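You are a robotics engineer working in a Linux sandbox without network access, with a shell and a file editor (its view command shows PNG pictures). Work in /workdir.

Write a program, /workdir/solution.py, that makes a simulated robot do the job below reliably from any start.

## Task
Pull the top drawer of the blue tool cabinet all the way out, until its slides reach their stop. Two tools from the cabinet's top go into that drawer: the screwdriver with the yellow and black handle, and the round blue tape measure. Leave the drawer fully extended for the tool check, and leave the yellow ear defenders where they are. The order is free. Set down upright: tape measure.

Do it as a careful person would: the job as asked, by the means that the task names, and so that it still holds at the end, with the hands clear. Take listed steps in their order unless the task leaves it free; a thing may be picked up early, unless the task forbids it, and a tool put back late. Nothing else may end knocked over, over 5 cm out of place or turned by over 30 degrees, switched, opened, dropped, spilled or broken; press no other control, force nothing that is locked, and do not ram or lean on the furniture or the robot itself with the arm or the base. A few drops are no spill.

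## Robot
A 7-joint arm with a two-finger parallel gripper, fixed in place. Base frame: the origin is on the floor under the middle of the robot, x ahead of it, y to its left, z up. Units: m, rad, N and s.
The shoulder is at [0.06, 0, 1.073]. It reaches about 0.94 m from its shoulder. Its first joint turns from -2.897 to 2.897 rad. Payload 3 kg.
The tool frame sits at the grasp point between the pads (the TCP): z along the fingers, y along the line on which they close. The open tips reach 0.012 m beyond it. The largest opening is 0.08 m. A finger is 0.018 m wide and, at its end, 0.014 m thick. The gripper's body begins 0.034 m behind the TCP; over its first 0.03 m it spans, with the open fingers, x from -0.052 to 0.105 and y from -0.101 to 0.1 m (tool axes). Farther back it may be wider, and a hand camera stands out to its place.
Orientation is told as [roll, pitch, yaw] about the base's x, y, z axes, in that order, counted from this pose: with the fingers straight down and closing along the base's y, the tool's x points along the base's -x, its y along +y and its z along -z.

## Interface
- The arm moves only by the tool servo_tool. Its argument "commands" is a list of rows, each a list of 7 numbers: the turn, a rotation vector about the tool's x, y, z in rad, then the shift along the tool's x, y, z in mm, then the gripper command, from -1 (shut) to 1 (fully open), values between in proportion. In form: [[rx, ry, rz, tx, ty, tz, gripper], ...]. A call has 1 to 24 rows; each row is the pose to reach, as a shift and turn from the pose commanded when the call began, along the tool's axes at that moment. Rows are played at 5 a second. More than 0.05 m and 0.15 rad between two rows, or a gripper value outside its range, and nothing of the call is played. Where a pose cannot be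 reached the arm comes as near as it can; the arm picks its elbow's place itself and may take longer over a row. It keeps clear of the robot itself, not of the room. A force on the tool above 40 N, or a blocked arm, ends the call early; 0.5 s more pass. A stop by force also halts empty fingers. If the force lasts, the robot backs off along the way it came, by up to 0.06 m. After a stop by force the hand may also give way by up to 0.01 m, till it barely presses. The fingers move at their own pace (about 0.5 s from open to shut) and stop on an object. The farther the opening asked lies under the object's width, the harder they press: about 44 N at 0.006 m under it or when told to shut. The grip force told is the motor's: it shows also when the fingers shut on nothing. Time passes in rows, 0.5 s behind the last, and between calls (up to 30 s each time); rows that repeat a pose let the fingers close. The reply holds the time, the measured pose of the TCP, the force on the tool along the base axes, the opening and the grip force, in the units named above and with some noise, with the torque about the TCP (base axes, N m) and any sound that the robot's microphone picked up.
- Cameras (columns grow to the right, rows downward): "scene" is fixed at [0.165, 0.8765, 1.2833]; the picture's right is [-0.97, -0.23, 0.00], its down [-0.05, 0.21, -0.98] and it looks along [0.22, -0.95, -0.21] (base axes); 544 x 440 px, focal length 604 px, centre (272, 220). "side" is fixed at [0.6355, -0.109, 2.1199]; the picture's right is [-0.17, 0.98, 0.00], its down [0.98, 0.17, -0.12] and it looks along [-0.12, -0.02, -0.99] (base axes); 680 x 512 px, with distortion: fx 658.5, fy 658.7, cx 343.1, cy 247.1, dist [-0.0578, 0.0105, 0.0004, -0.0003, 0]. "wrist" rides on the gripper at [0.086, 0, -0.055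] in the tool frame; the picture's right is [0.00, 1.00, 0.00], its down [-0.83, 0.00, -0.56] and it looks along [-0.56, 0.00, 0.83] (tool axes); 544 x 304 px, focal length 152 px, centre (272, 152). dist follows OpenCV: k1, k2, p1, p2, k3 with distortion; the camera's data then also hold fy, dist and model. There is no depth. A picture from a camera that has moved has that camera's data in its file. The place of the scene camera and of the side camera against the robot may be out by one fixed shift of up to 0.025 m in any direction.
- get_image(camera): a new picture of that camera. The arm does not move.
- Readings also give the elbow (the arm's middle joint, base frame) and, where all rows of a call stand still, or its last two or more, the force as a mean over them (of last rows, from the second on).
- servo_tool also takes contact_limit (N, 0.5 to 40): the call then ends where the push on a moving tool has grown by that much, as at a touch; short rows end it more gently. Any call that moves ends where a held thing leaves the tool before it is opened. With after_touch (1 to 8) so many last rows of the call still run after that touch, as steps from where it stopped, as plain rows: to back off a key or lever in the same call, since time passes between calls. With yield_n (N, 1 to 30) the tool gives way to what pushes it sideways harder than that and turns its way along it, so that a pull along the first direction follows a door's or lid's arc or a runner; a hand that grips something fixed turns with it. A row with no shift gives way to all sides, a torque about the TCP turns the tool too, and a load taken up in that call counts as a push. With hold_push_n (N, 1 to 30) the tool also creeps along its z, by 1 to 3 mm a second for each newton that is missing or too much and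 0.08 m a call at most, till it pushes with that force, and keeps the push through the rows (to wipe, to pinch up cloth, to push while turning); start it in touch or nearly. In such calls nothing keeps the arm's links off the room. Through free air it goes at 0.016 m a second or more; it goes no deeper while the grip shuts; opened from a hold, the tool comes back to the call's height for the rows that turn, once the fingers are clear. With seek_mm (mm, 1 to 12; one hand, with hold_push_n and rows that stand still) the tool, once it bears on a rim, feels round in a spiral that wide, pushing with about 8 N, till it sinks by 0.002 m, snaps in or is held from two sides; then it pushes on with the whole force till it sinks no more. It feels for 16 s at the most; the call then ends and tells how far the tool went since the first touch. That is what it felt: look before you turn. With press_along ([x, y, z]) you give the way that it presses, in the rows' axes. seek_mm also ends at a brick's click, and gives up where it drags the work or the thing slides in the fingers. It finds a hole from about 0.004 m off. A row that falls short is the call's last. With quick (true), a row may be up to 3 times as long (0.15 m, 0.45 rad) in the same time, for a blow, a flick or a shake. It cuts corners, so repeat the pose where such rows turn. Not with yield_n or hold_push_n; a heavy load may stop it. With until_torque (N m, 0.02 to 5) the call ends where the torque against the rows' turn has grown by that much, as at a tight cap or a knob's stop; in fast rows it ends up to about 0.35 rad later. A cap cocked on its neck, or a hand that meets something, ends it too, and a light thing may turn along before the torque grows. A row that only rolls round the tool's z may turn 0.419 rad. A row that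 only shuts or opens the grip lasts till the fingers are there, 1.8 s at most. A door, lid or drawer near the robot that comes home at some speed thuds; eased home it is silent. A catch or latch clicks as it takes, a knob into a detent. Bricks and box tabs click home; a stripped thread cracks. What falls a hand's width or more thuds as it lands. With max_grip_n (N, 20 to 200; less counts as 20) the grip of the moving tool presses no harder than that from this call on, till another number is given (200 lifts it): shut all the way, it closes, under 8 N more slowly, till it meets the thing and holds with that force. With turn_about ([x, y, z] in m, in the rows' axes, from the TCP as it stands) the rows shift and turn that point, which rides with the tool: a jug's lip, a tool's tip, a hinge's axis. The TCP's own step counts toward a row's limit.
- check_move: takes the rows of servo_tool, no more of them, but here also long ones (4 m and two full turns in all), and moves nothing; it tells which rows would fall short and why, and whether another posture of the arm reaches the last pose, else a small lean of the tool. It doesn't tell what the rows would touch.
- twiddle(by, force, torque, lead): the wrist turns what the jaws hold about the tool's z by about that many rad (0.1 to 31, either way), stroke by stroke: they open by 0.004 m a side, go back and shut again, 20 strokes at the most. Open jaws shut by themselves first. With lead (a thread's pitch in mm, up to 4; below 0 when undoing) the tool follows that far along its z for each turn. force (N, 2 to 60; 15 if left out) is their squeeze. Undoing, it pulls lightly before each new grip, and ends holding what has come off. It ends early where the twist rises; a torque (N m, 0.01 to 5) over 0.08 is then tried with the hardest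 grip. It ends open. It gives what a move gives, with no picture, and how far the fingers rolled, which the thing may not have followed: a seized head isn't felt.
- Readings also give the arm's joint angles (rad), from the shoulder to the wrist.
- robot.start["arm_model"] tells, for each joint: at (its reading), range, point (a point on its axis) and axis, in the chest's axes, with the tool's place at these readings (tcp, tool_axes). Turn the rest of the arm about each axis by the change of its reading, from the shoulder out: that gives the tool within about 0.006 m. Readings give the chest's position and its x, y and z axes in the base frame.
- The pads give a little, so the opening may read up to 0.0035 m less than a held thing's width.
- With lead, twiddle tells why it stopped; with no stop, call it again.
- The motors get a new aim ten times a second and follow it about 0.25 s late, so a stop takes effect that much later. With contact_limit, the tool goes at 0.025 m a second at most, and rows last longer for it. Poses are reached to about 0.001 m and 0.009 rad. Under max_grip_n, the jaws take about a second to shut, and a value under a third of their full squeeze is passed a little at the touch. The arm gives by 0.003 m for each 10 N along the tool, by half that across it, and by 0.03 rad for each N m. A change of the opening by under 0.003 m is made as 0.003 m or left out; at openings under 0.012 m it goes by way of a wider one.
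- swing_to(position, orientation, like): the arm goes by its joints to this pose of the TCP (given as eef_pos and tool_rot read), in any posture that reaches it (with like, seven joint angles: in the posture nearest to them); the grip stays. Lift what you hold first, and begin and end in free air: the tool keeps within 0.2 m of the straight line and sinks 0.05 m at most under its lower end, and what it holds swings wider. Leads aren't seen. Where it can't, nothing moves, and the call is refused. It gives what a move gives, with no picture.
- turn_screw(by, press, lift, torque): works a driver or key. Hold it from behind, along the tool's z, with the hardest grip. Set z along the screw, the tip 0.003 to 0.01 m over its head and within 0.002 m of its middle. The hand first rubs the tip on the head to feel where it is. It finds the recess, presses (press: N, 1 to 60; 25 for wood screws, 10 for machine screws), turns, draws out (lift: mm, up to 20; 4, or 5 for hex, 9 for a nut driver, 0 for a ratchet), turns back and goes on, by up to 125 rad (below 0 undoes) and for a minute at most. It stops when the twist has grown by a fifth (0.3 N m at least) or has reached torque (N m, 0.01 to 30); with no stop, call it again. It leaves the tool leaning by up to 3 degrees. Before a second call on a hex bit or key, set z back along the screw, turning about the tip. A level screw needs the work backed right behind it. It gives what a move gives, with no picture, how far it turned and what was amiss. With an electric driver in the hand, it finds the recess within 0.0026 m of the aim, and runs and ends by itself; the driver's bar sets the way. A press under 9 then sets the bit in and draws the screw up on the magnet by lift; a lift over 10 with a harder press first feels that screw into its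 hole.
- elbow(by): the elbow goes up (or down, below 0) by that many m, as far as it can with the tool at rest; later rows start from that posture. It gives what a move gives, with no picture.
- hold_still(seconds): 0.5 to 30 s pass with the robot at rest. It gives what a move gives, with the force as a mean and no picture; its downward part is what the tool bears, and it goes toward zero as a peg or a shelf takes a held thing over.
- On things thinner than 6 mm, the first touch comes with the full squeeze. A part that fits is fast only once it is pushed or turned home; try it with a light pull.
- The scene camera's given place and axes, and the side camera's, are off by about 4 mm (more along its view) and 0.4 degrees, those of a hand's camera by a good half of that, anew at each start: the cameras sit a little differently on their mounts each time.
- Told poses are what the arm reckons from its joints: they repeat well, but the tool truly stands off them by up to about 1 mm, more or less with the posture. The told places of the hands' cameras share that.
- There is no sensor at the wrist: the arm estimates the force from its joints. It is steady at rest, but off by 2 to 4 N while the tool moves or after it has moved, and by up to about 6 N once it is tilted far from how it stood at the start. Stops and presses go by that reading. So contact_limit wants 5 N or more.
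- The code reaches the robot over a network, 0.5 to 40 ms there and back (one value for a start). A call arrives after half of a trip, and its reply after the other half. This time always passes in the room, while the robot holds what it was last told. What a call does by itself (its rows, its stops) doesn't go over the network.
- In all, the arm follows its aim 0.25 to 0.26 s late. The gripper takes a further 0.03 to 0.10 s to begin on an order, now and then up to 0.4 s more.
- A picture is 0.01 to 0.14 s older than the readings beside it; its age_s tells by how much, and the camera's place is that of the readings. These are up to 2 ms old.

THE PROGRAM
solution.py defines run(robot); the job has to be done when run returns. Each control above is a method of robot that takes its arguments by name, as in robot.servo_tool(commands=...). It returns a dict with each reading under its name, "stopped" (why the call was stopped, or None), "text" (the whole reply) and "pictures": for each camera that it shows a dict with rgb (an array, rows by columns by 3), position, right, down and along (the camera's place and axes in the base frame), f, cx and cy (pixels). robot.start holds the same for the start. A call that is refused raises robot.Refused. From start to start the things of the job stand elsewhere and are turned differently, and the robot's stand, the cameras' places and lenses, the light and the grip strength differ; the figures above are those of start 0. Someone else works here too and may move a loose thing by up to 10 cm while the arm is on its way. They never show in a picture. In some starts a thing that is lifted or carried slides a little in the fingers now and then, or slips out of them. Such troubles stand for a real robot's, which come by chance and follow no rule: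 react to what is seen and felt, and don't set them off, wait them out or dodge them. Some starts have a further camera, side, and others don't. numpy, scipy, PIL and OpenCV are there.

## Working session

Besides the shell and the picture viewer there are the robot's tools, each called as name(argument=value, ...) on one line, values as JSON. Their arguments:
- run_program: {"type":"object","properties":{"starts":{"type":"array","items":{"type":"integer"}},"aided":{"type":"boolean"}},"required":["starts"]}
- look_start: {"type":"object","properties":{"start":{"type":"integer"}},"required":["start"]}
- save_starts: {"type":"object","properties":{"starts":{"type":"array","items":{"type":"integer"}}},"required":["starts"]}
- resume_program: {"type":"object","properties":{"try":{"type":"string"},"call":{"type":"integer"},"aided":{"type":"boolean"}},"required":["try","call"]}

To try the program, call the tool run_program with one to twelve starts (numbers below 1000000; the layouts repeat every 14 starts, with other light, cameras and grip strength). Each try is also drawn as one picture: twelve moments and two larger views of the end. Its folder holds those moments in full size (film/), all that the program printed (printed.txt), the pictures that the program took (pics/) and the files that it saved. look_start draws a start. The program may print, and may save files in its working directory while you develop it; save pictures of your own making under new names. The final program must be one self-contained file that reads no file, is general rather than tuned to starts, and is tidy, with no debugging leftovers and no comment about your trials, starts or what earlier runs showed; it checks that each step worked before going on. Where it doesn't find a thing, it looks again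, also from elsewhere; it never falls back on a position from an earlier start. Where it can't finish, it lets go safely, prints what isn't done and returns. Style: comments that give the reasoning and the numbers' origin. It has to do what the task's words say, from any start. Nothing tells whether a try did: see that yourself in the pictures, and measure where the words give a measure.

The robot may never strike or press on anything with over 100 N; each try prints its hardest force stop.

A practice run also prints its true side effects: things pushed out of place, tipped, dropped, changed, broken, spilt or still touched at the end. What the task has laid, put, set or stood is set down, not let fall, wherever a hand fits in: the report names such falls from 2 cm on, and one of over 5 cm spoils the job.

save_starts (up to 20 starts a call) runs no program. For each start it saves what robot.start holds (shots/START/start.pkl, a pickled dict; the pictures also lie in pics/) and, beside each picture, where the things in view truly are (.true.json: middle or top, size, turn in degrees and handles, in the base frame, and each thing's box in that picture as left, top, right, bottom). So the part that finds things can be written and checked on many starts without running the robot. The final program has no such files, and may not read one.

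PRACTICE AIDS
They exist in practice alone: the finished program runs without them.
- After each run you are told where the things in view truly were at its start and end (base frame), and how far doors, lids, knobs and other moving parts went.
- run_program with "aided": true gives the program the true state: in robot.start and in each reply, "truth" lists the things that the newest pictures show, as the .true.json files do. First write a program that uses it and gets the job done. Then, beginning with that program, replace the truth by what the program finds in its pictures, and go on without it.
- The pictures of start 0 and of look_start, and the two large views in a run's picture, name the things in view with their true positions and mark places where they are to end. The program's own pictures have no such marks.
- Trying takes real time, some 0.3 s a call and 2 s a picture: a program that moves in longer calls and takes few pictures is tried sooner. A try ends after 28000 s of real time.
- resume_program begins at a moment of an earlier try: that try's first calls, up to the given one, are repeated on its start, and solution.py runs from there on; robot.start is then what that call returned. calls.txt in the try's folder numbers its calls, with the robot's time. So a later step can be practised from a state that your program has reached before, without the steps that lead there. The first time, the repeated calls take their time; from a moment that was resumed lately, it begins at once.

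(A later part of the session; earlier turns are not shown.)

View /workdir/pics/m_scene.png

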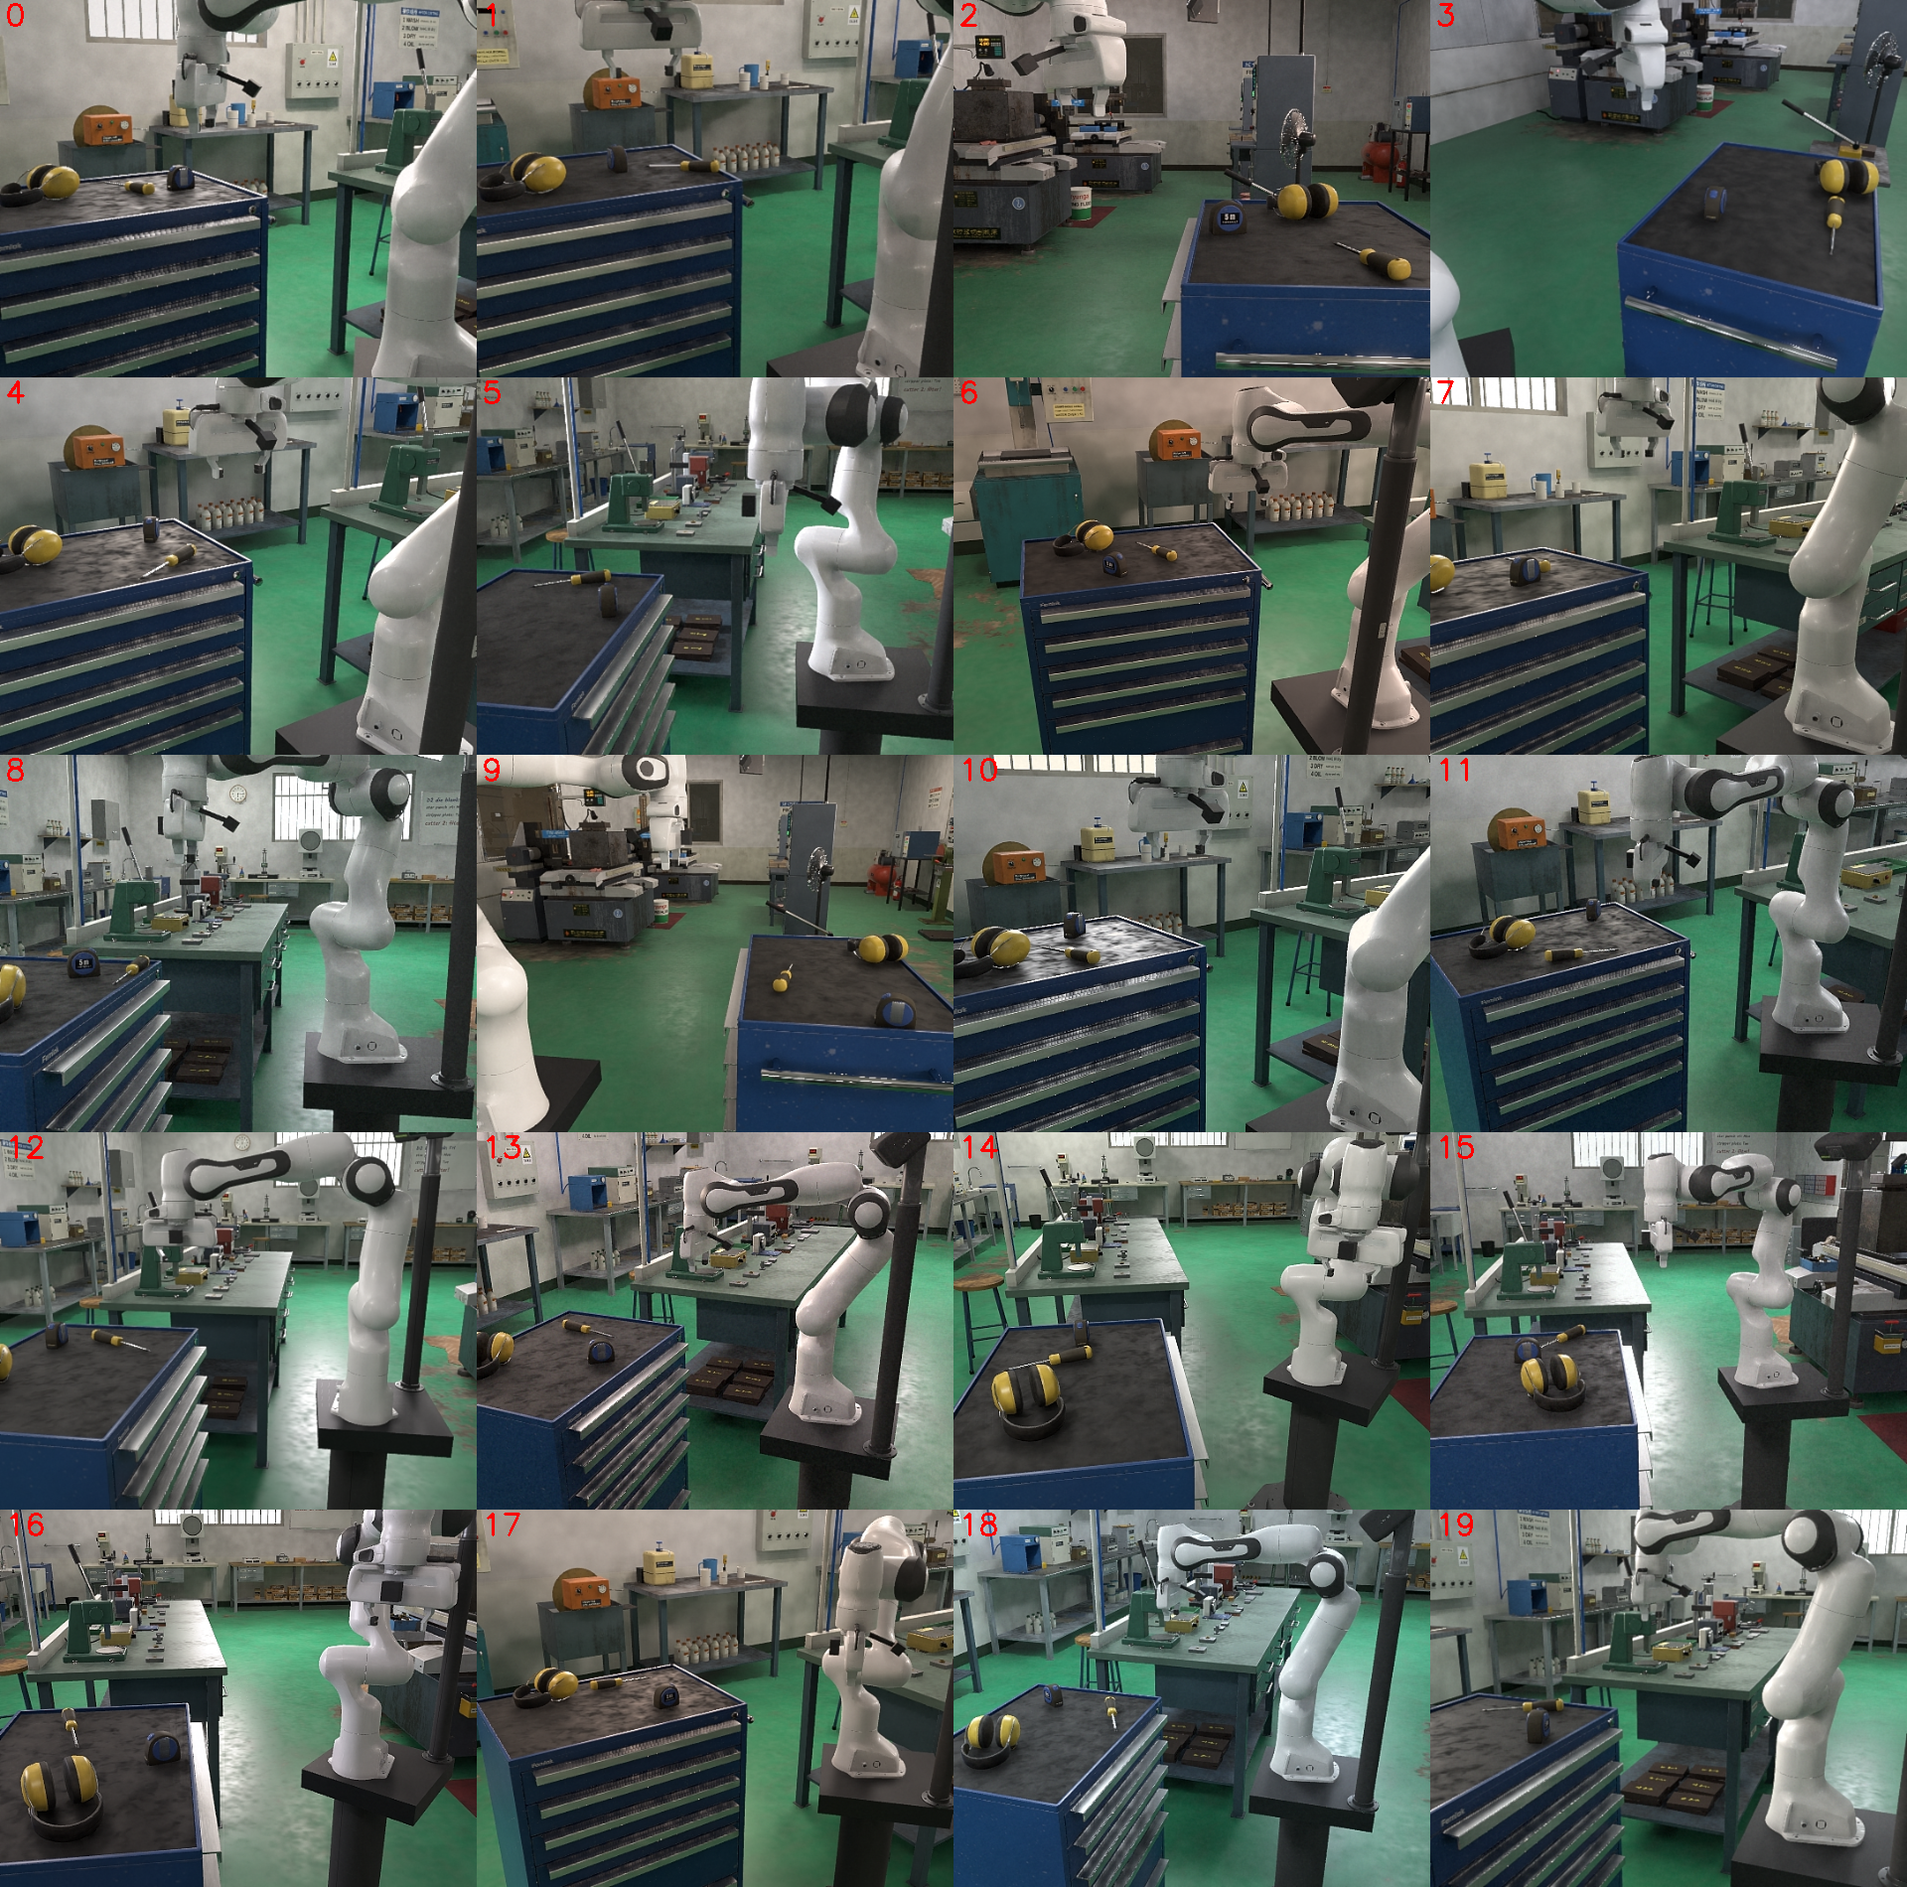

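View /workdir/pics/m_wrist.png

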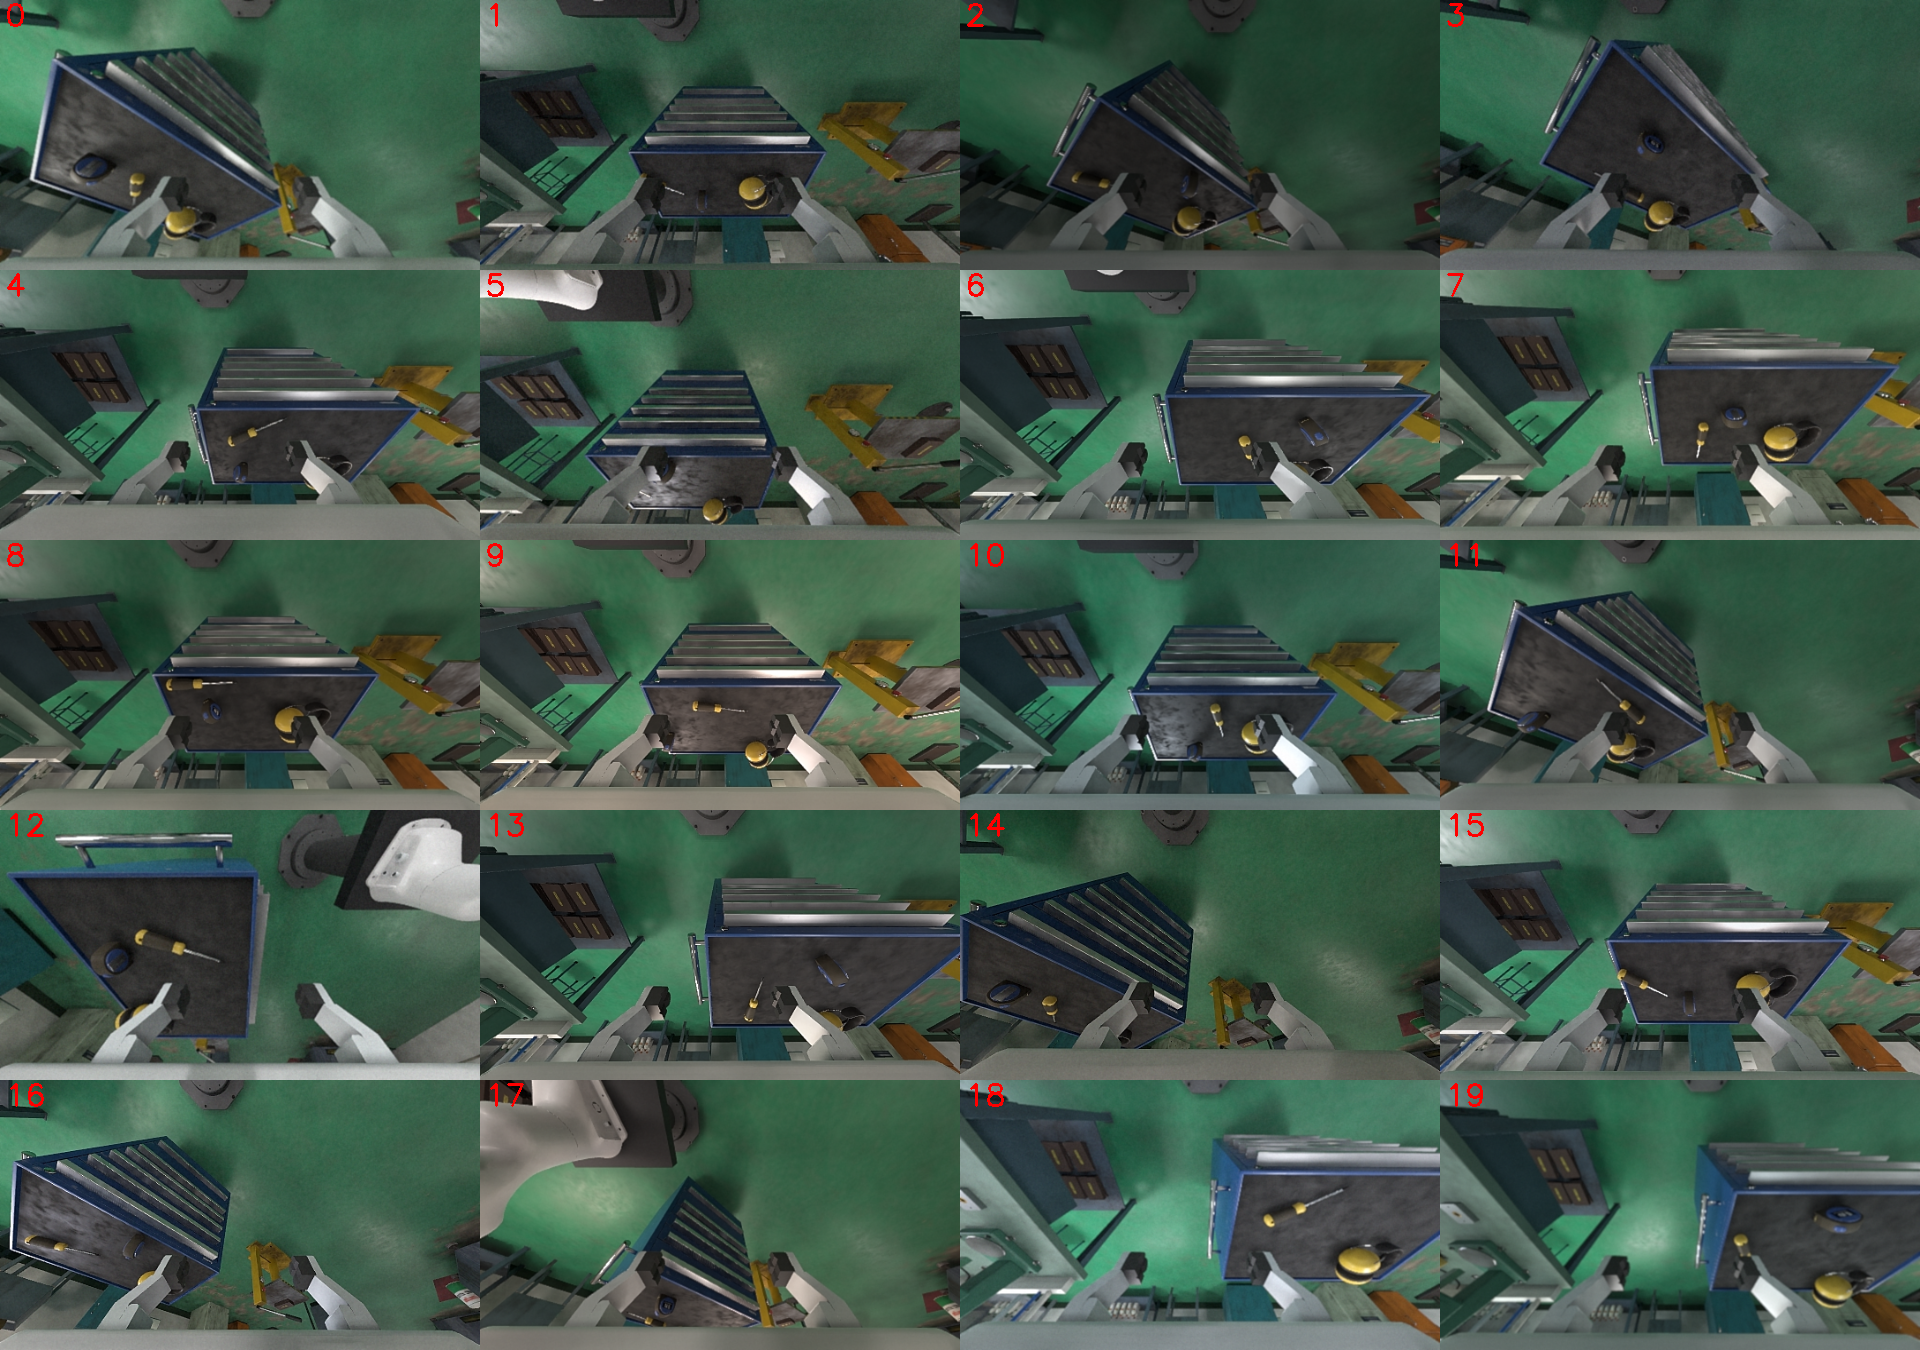

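View /workdir/pics/m_side.png

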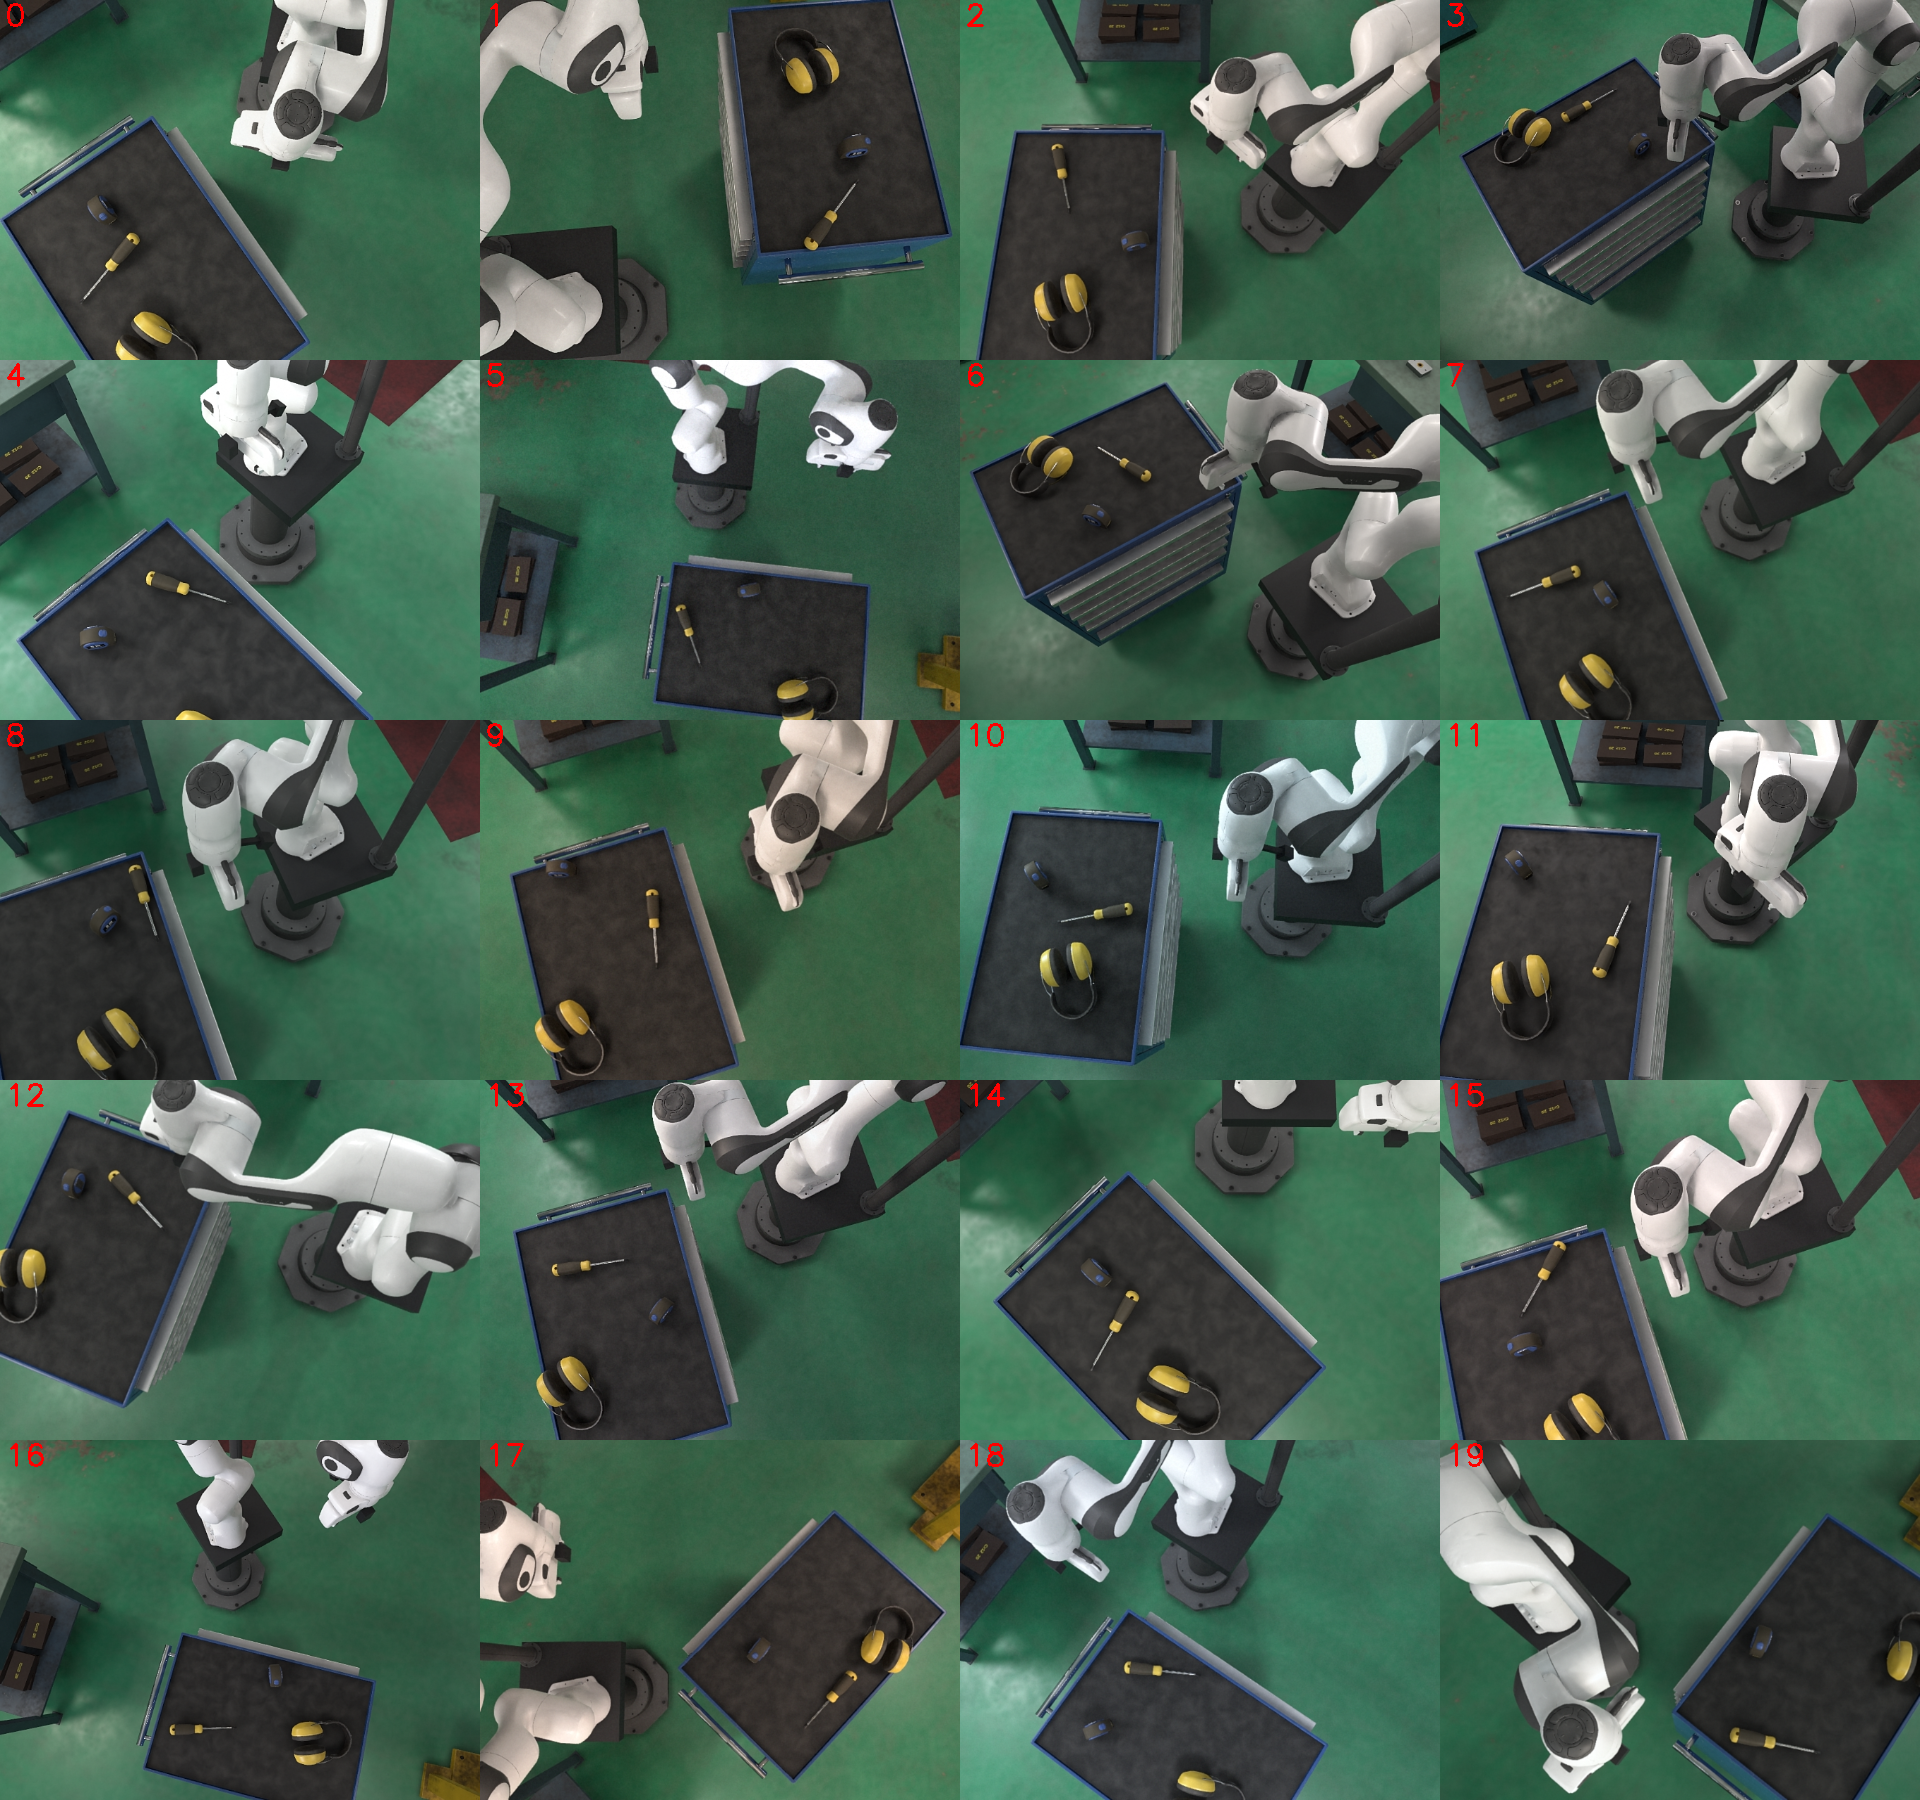

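```bash
cd /workdir; python3 - <<'E'
import cv2,numpy as np
def crop(i,cam,x0,y0,x1,y1,s):
    im=cv2.imread(f'shots/{i}/pics/000_{cam}.png')[y0:y1,x0:x1]
    return cv2.resize(im,(600,600),interpolation=cv2.INTER_CUBIC)
a=[crop(2,'scene',210,230,350,370,4),crop(8,'scene',20,290,160,430,4),crop(14,'scene',200,300,340,440,4),crop(16,'scene',170,300,310,440,4),crop(5,'scene',80,300,220,440,4),crop(19,'scene',0,290,150,440,4)]
im=np.vstack([np.hstack(a[:3]),np.hstack(a[3:])])
im=(255*(im/255.)**0.7).astype(np.uint8)
cv2.imwrite('pics/z.png',im)
E
```

```text
(no output)
```

View /workdir/pics/z.png

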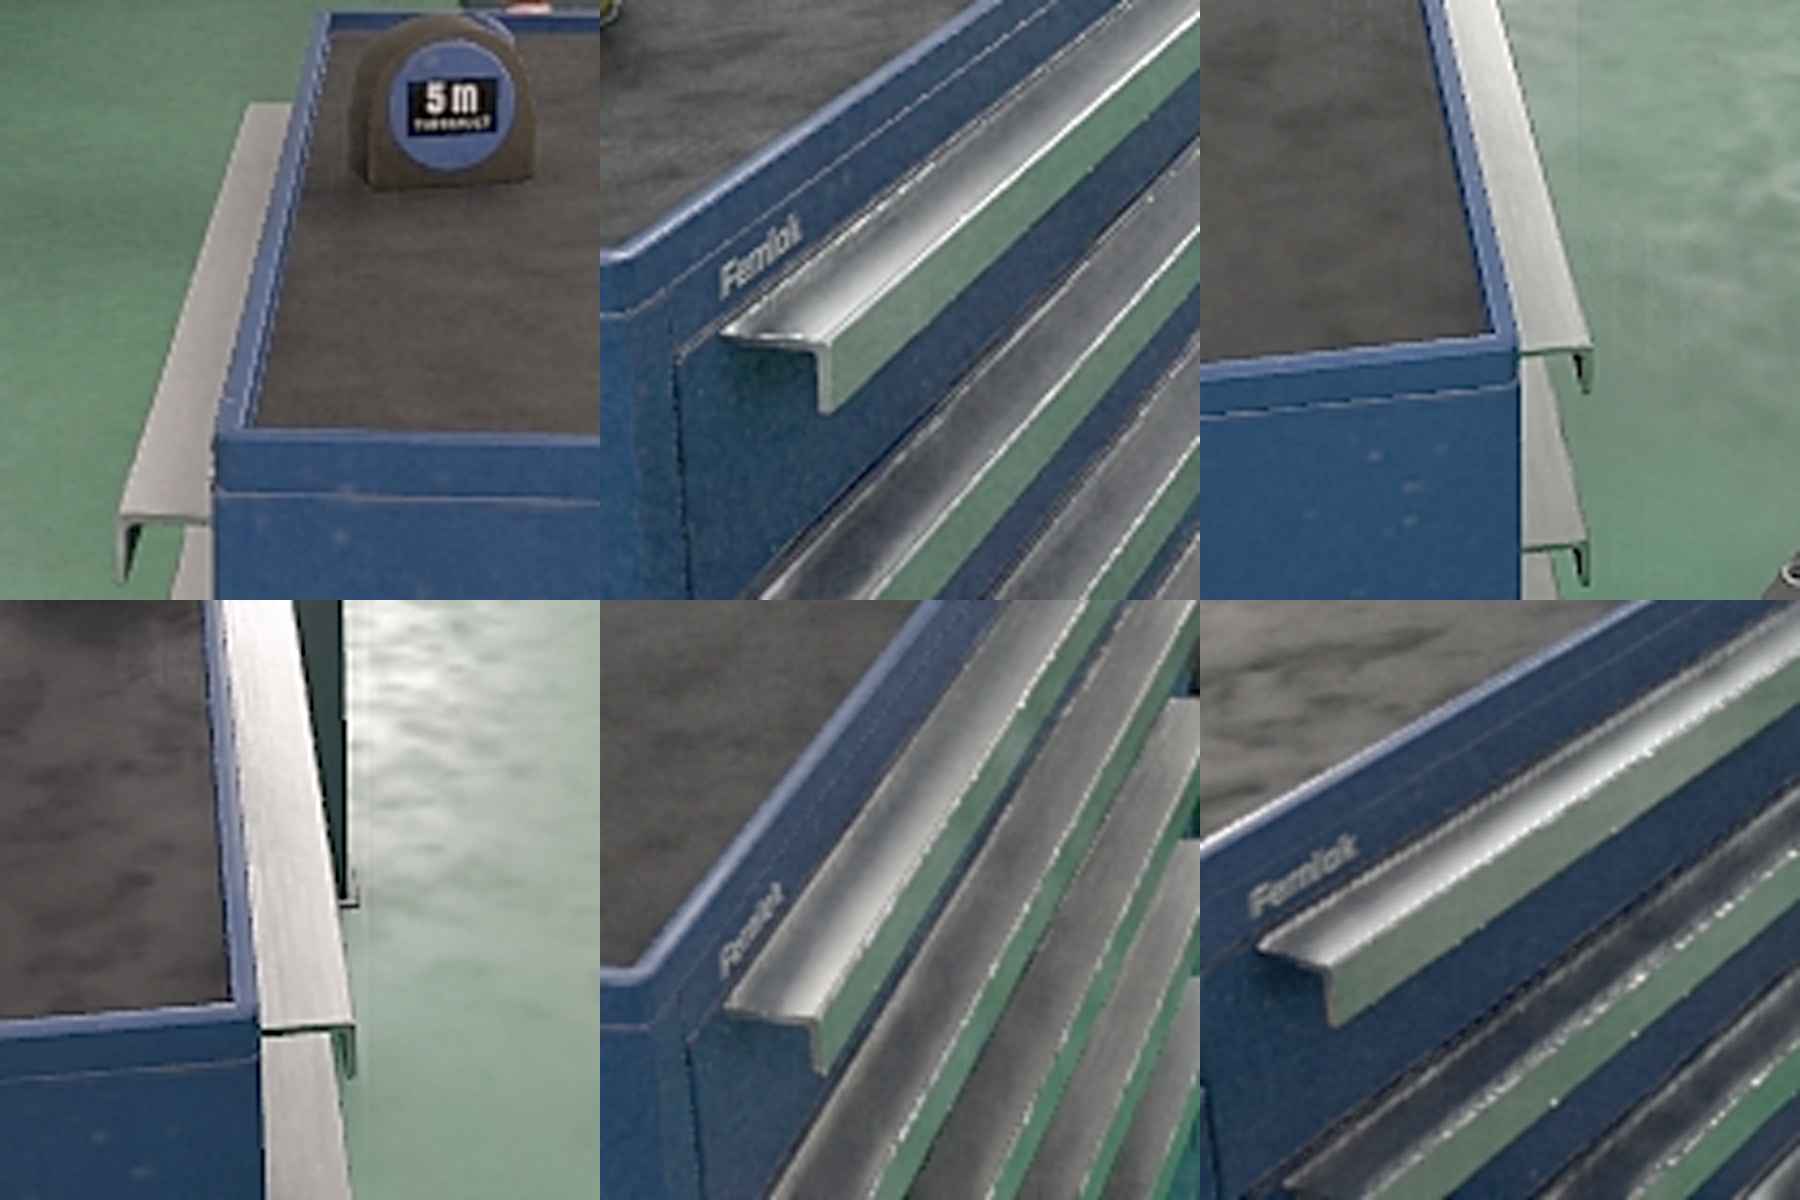

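```bash
mkdir -p /workdir/dev; cd /workdir; cat > dev/base.py <<'E'
import numpy as np, pickle, cv2
from scipy.spatial.transform import Rotation as Rot
R0=np.diag([-1.,1,-1])
def rot_of(s): return Rot.from_euler('xyz',s['tool_rot']).as_matrix()@R0
def rpy_of(R): return Rot.from_matrix(R@R0).as_euler('xyz')
def Rz(a): return Rot.from_rotvec([0,0,a]).as_matrix()
class Arm:
    def __init__(s,robot):
        s.r=robot; s.s=robot.start; s.sync(); s.g=1.0; s.log=[]
    def sync(s):
        s.p=np.array(s.s['eef_pos']); s.R=rot_of(s.s)
    def rows(s,p,R,g,step=0.04,rs=0.13):
        d=s.R.T@(np.array(p)-s.p); w=Rot.from_matrix(s.R.T@R).as_rotvec()
        n=max(1,int(np.ceil(max(np.linalg.norm(d)/step,np.linalg.norm(w)/rs))))
        return [[*(w*k/n),*(d*1000*k/n),g] for k in range(1,n+1)]
    def move(s,p=None,R=None,g=None,step=0.04,rs=0.13,**kw):
        p=s.p if p is None else np.array(p,float); R=s.R if R is None else R; s.g=s.g if g is None else g
        while True:
            rows=s.rows(p,R,s.g,step,rs); part=[[float(x) for x in r] for r in rows[:24]]
            s.s=s.r.servo_tool(commands=part,**kw)
            l=np.array(part[-1]); s.p=s.p+s.R@l[3:6]/1000; s.R=s.R@Rot.from_rotvec(l[:3]).as_matrix()
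            err=np.linalg.norm(s.p-s.s['eef_pos'])
            print('move',np.round(s.p,4),'got',s.s['eef_pos'],s.s['tool_rot'],'F',s.s['force'],'open',s.s['opening'],s.s['finger_force'],'q',s.s['joint angles'],'stop',s.s['stopped'],list(s.s.get('pictures',{})))
            if s.s['stopped'] or err>0.01:
                print(s.s['text']); s.sync(); return False
            if len(rows)<=24: return True
    def pic(s,cam='wrist',tag=''):
        r=s.r.get_image(camera=cam); p=r['pictures'][cam]; s.log.append((tag,cam,p,{k:v for k,v in r.items() if k not in('pictures',cam)}))
        return p
    def save(s,n='log.pkl'): pickle.dump(s.log,open(n,'wb'))
def truth(s):
    t=s['truth']
    return {x['name']:x for x in (t if isinstance(t,list) else t['things'])}
def tool(zdir,xdir):
    z=np.array(zdir,float); z/=np.linalg.norm(z); x=np.array(xdir,float); x-=z*(x@z); x/=np.linalg.norm(x)
    return np.c_[x,np.cross(z,x),z]
E
cat dev/base.py > solution.py; cat >> solution.py <<'E'
def run(robot):
    print([m for m in dir(robot) if not m.startswith('_')])
    a=Arm(robot); T=truth(robot.start); print(T)
    D=T['top tool cabinet drawer']; u=np.array(D['axis']); u/=np.linalg.norm(u); h=np.array(D['handles'][0]); z=np.array([0,0,1.]); v=np.cross(z,u)
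    Rd=tool(-z,u)
    a.move(h+0.25*z+0.0*u,Rd); print(a.s['text']); print(a.s.keys()); a.pic()
    r=robot.get_image(camera='scene'); print(r['text'], r.keys())
    a.move(h+0.25*z-0.2*u+0.1*v,Rd); a.pic()
    a.move(h+0.12*z+0.0*u+0.2*v,Rd); a.pic()
    a.move(h+0.12*z+0.06*u+0.2*v,Rd); a.pic()
    print(robot.check_move(commands=a.rows(h+0.1*u,tool(-u,v),1,4,4)))
    print(robot.check_move(commands=a.rows(h+0.1*u,tool(-u,-v),1,4,4)))
    print(robot.check_move(commands=a.rows(h-1.1*u,Rd,1,0.2,4)))
    # from the end of the handle
    Re=tool(-z,v)
    a.move(h+0.12*z+0.06*u+0.2*v,Re); a.pic()
    a.move(h+0.1*z+0.0*u+0.27*v,Re); a.pic()
    a.move(h+0.1*z+0.0*u+0.37*v,Re); a.pic()
    a.save()
E
```

```text
(no output)
```

run_program(starts=[1], aided=true)

```text
start 1: the program ran to its end; ended at 14 s after 18 calls; force stops 0; side effects: tool cabinet drawer6 was not taken as far as it goes; picture: runs/002_start1/film.png
truly, at the start (base frame, m): top tool cabinet drawer middle [0.671, 0.4, 0.872], slid to 0.0 (shut 0.0, open 0.375); flat screwdriver middle [0.73, 0.146, 0.975], turned 46.0 degrees; tape measure middle [0.803, 0.297, 0.993], turned 4.0 degrees
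truly, at the end (base frame, m): top tool cabinet drawer middle [0.671, 0.4, 0.872], slid to 0.0 (shut 0.0, open 0.375); flat screwdriver middle [0.73, 0.146, 0.975], turned 46.0 degrees; tape measure middle [0.803, 0.297, 0.993], turned 4.0 degrees
truly, parts that move: top tool cabinet drawer slides from 0 (shut) to 375 (open) mm: 0 at the start, 0 to 0 on the way, 0 at the end; second tool cabinet drawer slides from 0 (shut) to 375 (open) mm: 0 at the start, 0 to 0 on the way, 0 at the end; third tool cabinet drawer slides from 0 (shut) to 375 (open) mm: 0 at the start, 0 to 0 on the way, 0 at the end
shut_open': [0.0, 0.375]}, {'name': 'flat screwdriver', 'centre': [0.73, 0.146, 0.975], 'size': [0.214, 0.034, 0.031], 'yaw': 46.0, 'tilt': 1, 'foot_top_z': [0.957, 0.993], 'handles': [[0.689, 0.103, 0.976]]}, {'name': 'tape measure', 'centre': [0.803, 0.297, 0.993], 'size': [0.072, 0.032, 0.067], 'yaw': 4.0, 'tilt': 1, 'foot_top_z': [0.96, 1.027]}, {'name': 'second tool cabinet drawer', 'centre': [0.671, 0.4, 0.779], 'handles': [[0.508, 0.4, 0.819]], 'moves': 'slides', 'axis': [-1.0, 0.0, 0.0], 'now': 0.0, 'shut_open': [0.0, 0.375]}, {'name': 'ear defenders', 'centre': [0.714, 0.55, 1.001], 'size': [0.126, 0.191, 0.082], 'yaw': 20.0, 'tilt': 0, 'foot_top_z': [0.96, 1.042], 'handles': [[0.683, 0.634, 0.977]]}], 'pictures': {}}
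{'stopped': None, 'text': 'would fall short: row 2, 3, 4, 5, 6 (row 2: the arm is stretched; short by 0.024 m and 0.0 rad; no clear posture reaches the last pose from here)', 'would fall short': 'row 2, 3, 4, 5, 6 (row 2: the arm is stretched; short by 0.024 m and 0.0 rad; no clear posture reaches the last pose from here)', 'truth': [{'name': 'top tool cabinet drawer', 'centre': [0.671, 0.4, 0.872], 'handles': [[0.508, 0.4, 0.912]], 'moves': 'slides', 'axis': [-1.0, 0.0, 0.0], 'now': 0.0, 'shut_open': [0.0, 0.375]}, {'name': 'flat screwdriver', 'centre': [0.73, 0.146, 0.975], 'size': [0.214, 0.034, 0.031], 'yaw': 46.0, 'tilt': 1, 'foot_top_z': [0.957, 0.993], 'handles': [[0.689, 0.103, 0.976]]}, {'name': 'tape measure', 'centre': [0.803, 0.297, 0.993], 'size': [0.072, 0.032, 0.067], 'yaw': 4.0, 'tilt': 1, 'foot_top_z': [0.96, 1.027]}, {'name': 'second tool cabinet drawer', 'centre': [0.671, 0.4, 0.779], 'handles': [[0.508, 0.4, 0.819]], 'moves': 'slides', 'axis': [-1.0, 0.0, 0.0], 'now': 0.0, 'shut_open': [0.0, 0.375]}, {'name': 'ear defenders', 'centre': [0.714, 0.55, 1.001], 'size': [0.126, 0.191, 0.082], 'yaw': 20.0, 'tilt': 0, 'foot_top_z': [0.96, 1.042], 'handles': [[0.683, 0.634, 0.977]]}], 'pictures': {}}
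move [0.448 0.2   1.032] got [0.4483, 0.2001, 1.0321] [0.002, 0.0, 1.576] F [2.2, -1.8, -0.4] open 0.08 0.1 q [0.808, -0.3, -0.323, 2.485, -0.115, 0.944, -1.011] stop None []
move [0.508 0.13  1.012] got [0.5076, 0.1302, 1.0115] [0.002, 0.0, 1.571] F [0.1, -1.2, 1.2] open 0.08 0.1 q [0.735, -0.183, -0.445, 2.423, -0.101, 0.888, -1.211] stop None []
move [0.508 0.03  1.012] got [0.5074, 0.0306, 1.0112] [0.002, -0.003, 1.573] F [1.7, -0.4, -1.4] open 0.08 0.2 q [0.668, -0.262, -0.593, 2.477, -0.183, 0.894, -1.365] stop None []
```

```bash
cd /workdir; ls -R runs/002_start1; cut -c1-700 runs/002_start1/printed.txt; cat runs/002_start1/calls.txt | cut -c1-200
```

```text
runs/002_start1:
calls.txt
film
film.png
log.pkl
pics
printed.txt
solution.py

runs/002_start1/film:
00_0s.png
01_0s.png
02_2s.png
03_2s.png
04_2s.png
05_7s.png
06_7s.png
07_13s.png
08_13s.png
09_13s.png
10_14s.png
11_14s.png

runs/002_start1/pics:
000_scene.json
000_scene.png
000_side.json
000_side.png
000_wrist.json
000_wrist.png
002_wrist.json
002_wrist.png
003_scene.json
003_scene.png
005_wrist.json
005_wrist.png
008_wrist.json
008_wrist.png
010_wrist.json
010_wrist.png
015_wrist.json
015_wrist.png
018_wrist.json
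018_wrist.png
020_wrist.json
020_wrist.png
['Refused', 'start']
{'top tool cabinet drawer': {'name': 'top tool cabinet drawer', 'centre': [0.671, 0.4, 0.872], 'handles': [[0.508, 0.4, 0.912]], 'moves': 'slides', 'axis': [-1.0, 0.0, 0.0], 'now': 0.0, 'shut_open': [0.0, 0.375]}, 'flat screwdriver': {'name': 'flat screwdriver', 'centre': [0.73, 0.146, 0.975], 'size': [0.214, 0.034, 0.031], 'yaw': 46.0, 'tilt': 1, 'foot_top_z': [0.957, 0.993], 'handles': [[0.689, 0.103, 0.976]]}, 'tape measure': {'name': 'tape measure', 'centre': [0.803, 0.297, 0.993], 'size': [0.072, 0.032, 0.067], 'yaw': 4.0, 'tilt': 1, 'foot_top_z': [0.96, 1.027]}}
move [0.508 0.4   1.162] got [0.5081, 0.3999, 1.1621] [0.0, 0.002, 0.0] F [-0.9, -1.6, -0.6] open 0.08 0.0 q [0.784, 0.122, -0.061, 1.681, 0.009, 1.34, 0.723] stop None []
time_s: 1.7
eef_pos: [0.5081, 0.3999, 1.1621]
tool_rot: [0.0, 0.002, 0.0]
force: [-0.9, -1.6, -0.6]
wrist_torque: [0.08, -0.08, -0.01]
opening: 0.08
finger_force: 0.0
joint angles: [0.784, 0.122, -0.061, 1.681, 0.009, 1.34, 0.723]
elbow: [0.1489, 0.0812, 1.377]
joints allow a turn about the tool's z of: [1.222, -4.363]
chest position: [-0.0003, -0.0002, 1.073]
chest axes: [[1.0, 0.0, 0.0002], [0.0, 1.0, 0.0001], [-0.0002, -0.0001, 1.0]]
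dict_keys(['stopped', 'text', 'time_s', 'eef_pos', 'tool_rot', 'force', 'wrist_torque', 'opening', 'finger_force', 'joint angles', 'elbow', "joints allow a turn about the tool's z of", 'chest position', 'chest axes', 'truth', 'pictures'])
taken dict_keys(['stopped', 'text', 'taken', 'truth', 'pictures'])
move [0.708 0.3   1.162] got [0.7073, 0.3001, 1.1617] [0.0, 0.0, 0.0] F [0.7, -1.0, 0.2] open 0.08 0.0 q [0.524, 0.572, -0.145, 1.025, 0.079, 1.55, 0.401] stop None []
move [0.508 0.2   1.032] got [0.5088, 0.2004, 1.0313] [0.0, 0.0, 0.0] F [2.0, -1.5, -1.1] open 0.08 0.0 q [0.56, -0.122, -0.136, 2.318, -0.021, 0.944, 0.436] stop None []
move [0.448 0.2   1.032] got [0.4479, 0.2002, 1.0321] [0.0, -0.004, 0.0] F [1.5, -2.6, -0.7] open 0.08 0.0 q [0.635, -0.291, -0.155, 2.491, -0.058, 0.935, 0.52] stop None []
{'stopped': None, 'text': 'every row is in reach', 'every row is in reach': '', 'truth': [{'name': 'top tool cabinet drawer', 'centre': [0.671, 0.4, 0.872], 'handles': [[0.508, 0.4, 0.912]], 'moves': 'slides', 'axis': [-1.0, 0.0, 0.0], 'now': 0.0, 'shut_open': [0.0, 0.375]}, {'name': 'flat screwdriver', 'centre': [0.73, 0.146, 0.975], 'size': [0.214, 0.034, 0.031], 'yaw': 46.0, 'tilt': 1, 'foot_top_z': [0.957, 0.993], 'handles': [[0.689, 0.103, 0.976]]}, {'name': 'tape measure', 'centre': [0.803, 0.297, 0.993], 'size': [0.072, 0.032, 0.067], 'yaw': 4.0, 'tilt': 1, 'foot_top_z': [0.96, 1.027]}, {'name': 'second tool cabinet drawer', 'centre': [0.671, 0.4, 0.779], 'handles': [[0.508, 0.4, 0.81
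{'stopped': None, 'text': 'would fall short: row 1 (row 1: joint 6 at its end (1 is at the shoulder); short by 0.11 m and 0.96 rad; another posture of the arm reaches the last pose)', 'would fall short': 'row 1 (row 1: joint 6 at its end (1 is at the shoulder); short by 0.11 m and 0.96 rad; another posture of the arm reaches the last pose)', 'truth': [{'name': 'top tool cabinet drawer', 'centre': [0.671, 0.4, 0.872], 'handles': [[0.508, 0.4, 0.912]], 'moves': 'slides', 'axis': [-1.0, 0.0, 0.0], 'now': 0.0, 'shut_open': [0.0, 0.375]}, {'name': 'flat screwdriver', 'centre': [0.73, 0.146, 0.975], 'size': [0.214, 0.034, 0.031], 'yaw': 46.0, 'tilt': 1, 'foot_top_z': [0.957, 0.993], 'handles': [[0
{'stopped': None, 'text': 'would fall short: row 2, 3, 4, 5, 6 (row 2: the arm is stretched; short by 0.024 m and 0.0 rad; no clear posture reaches the last pose from here)', 'would fall short': 'row 2, 3, 4, 5, 6 (row 2: the arm is stretched; short by 0.024 m and 0.0 rad; no clear posture reaches the last pose from here)', 'truth': [{'name': 'top tool cabinet drawer', 'centre': [0.671, 0.4, 0.872], 'handles': [[0.508, 0.4, 0.912]], 'moves': 'slides', 'axis': [-1.0, 0.0, 0.0], 'now': 0.0, 'shut_open': [0.0, 0.375]}, {'name': 'flat screwdriver', 'centre': [0.73, 0.146, 0.975], 'size': [0.214, 0.034, 0.031], 'yaw': 46.0, 'tilt': 1, 'foot_top_z': [0.957, 0.993], 'handles': [[0.689, 0.103, 0.976
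move [0.448 0.2   1.032] got [0.4483, 0.2001, 1.0321] [0.002, 0.0, 1.576] F [2.2, -1.8, -0.4] open 0.08 0.1 q [0.808, -0.3, -0.323, 2.485, -0.115, 0.944, -1.011] stop None []
move [0.508 0.13  1.012] got [0.5076, 0.1302, 1.0115] [0.002, 0.0, 1.571] F [0.1, -1.2, 1.2] open 0.08 0.1 q [0.735, -0.183, -0.445, 2.423, -0.101, 0.888, -1.211] stop None []
move [0.508 0.03  1.012] got [0.5074, 0.0306, 1.0112] [0.002, -0.003, 1.573] F [1.7, -0.4, -1.4] open 0.08 0.2 q [0.668, -0.262, -0.593, 2.477, -0.183, 0.894, -1.365] stop None []
1 1.7 s servo_tool
2 1.7 s get_image
3 1.8 s get_image
4 4.2 s servo_tool
5 4.2 s get_image
6 6.9 s servo_tool
7 6.9 s get_image
8 7.8 s servo_tool
9 7.8 s get_image
10 7.9 s check_move
11 7.9 s check_move
12 7.9 s check_move
13 11.0 s servo_tool
14 11.0 s get_image
15 12.9 s servo_tool
16 12.9 s get_image
17 14.0 s servo_tool
18 14.0 s get_image
```

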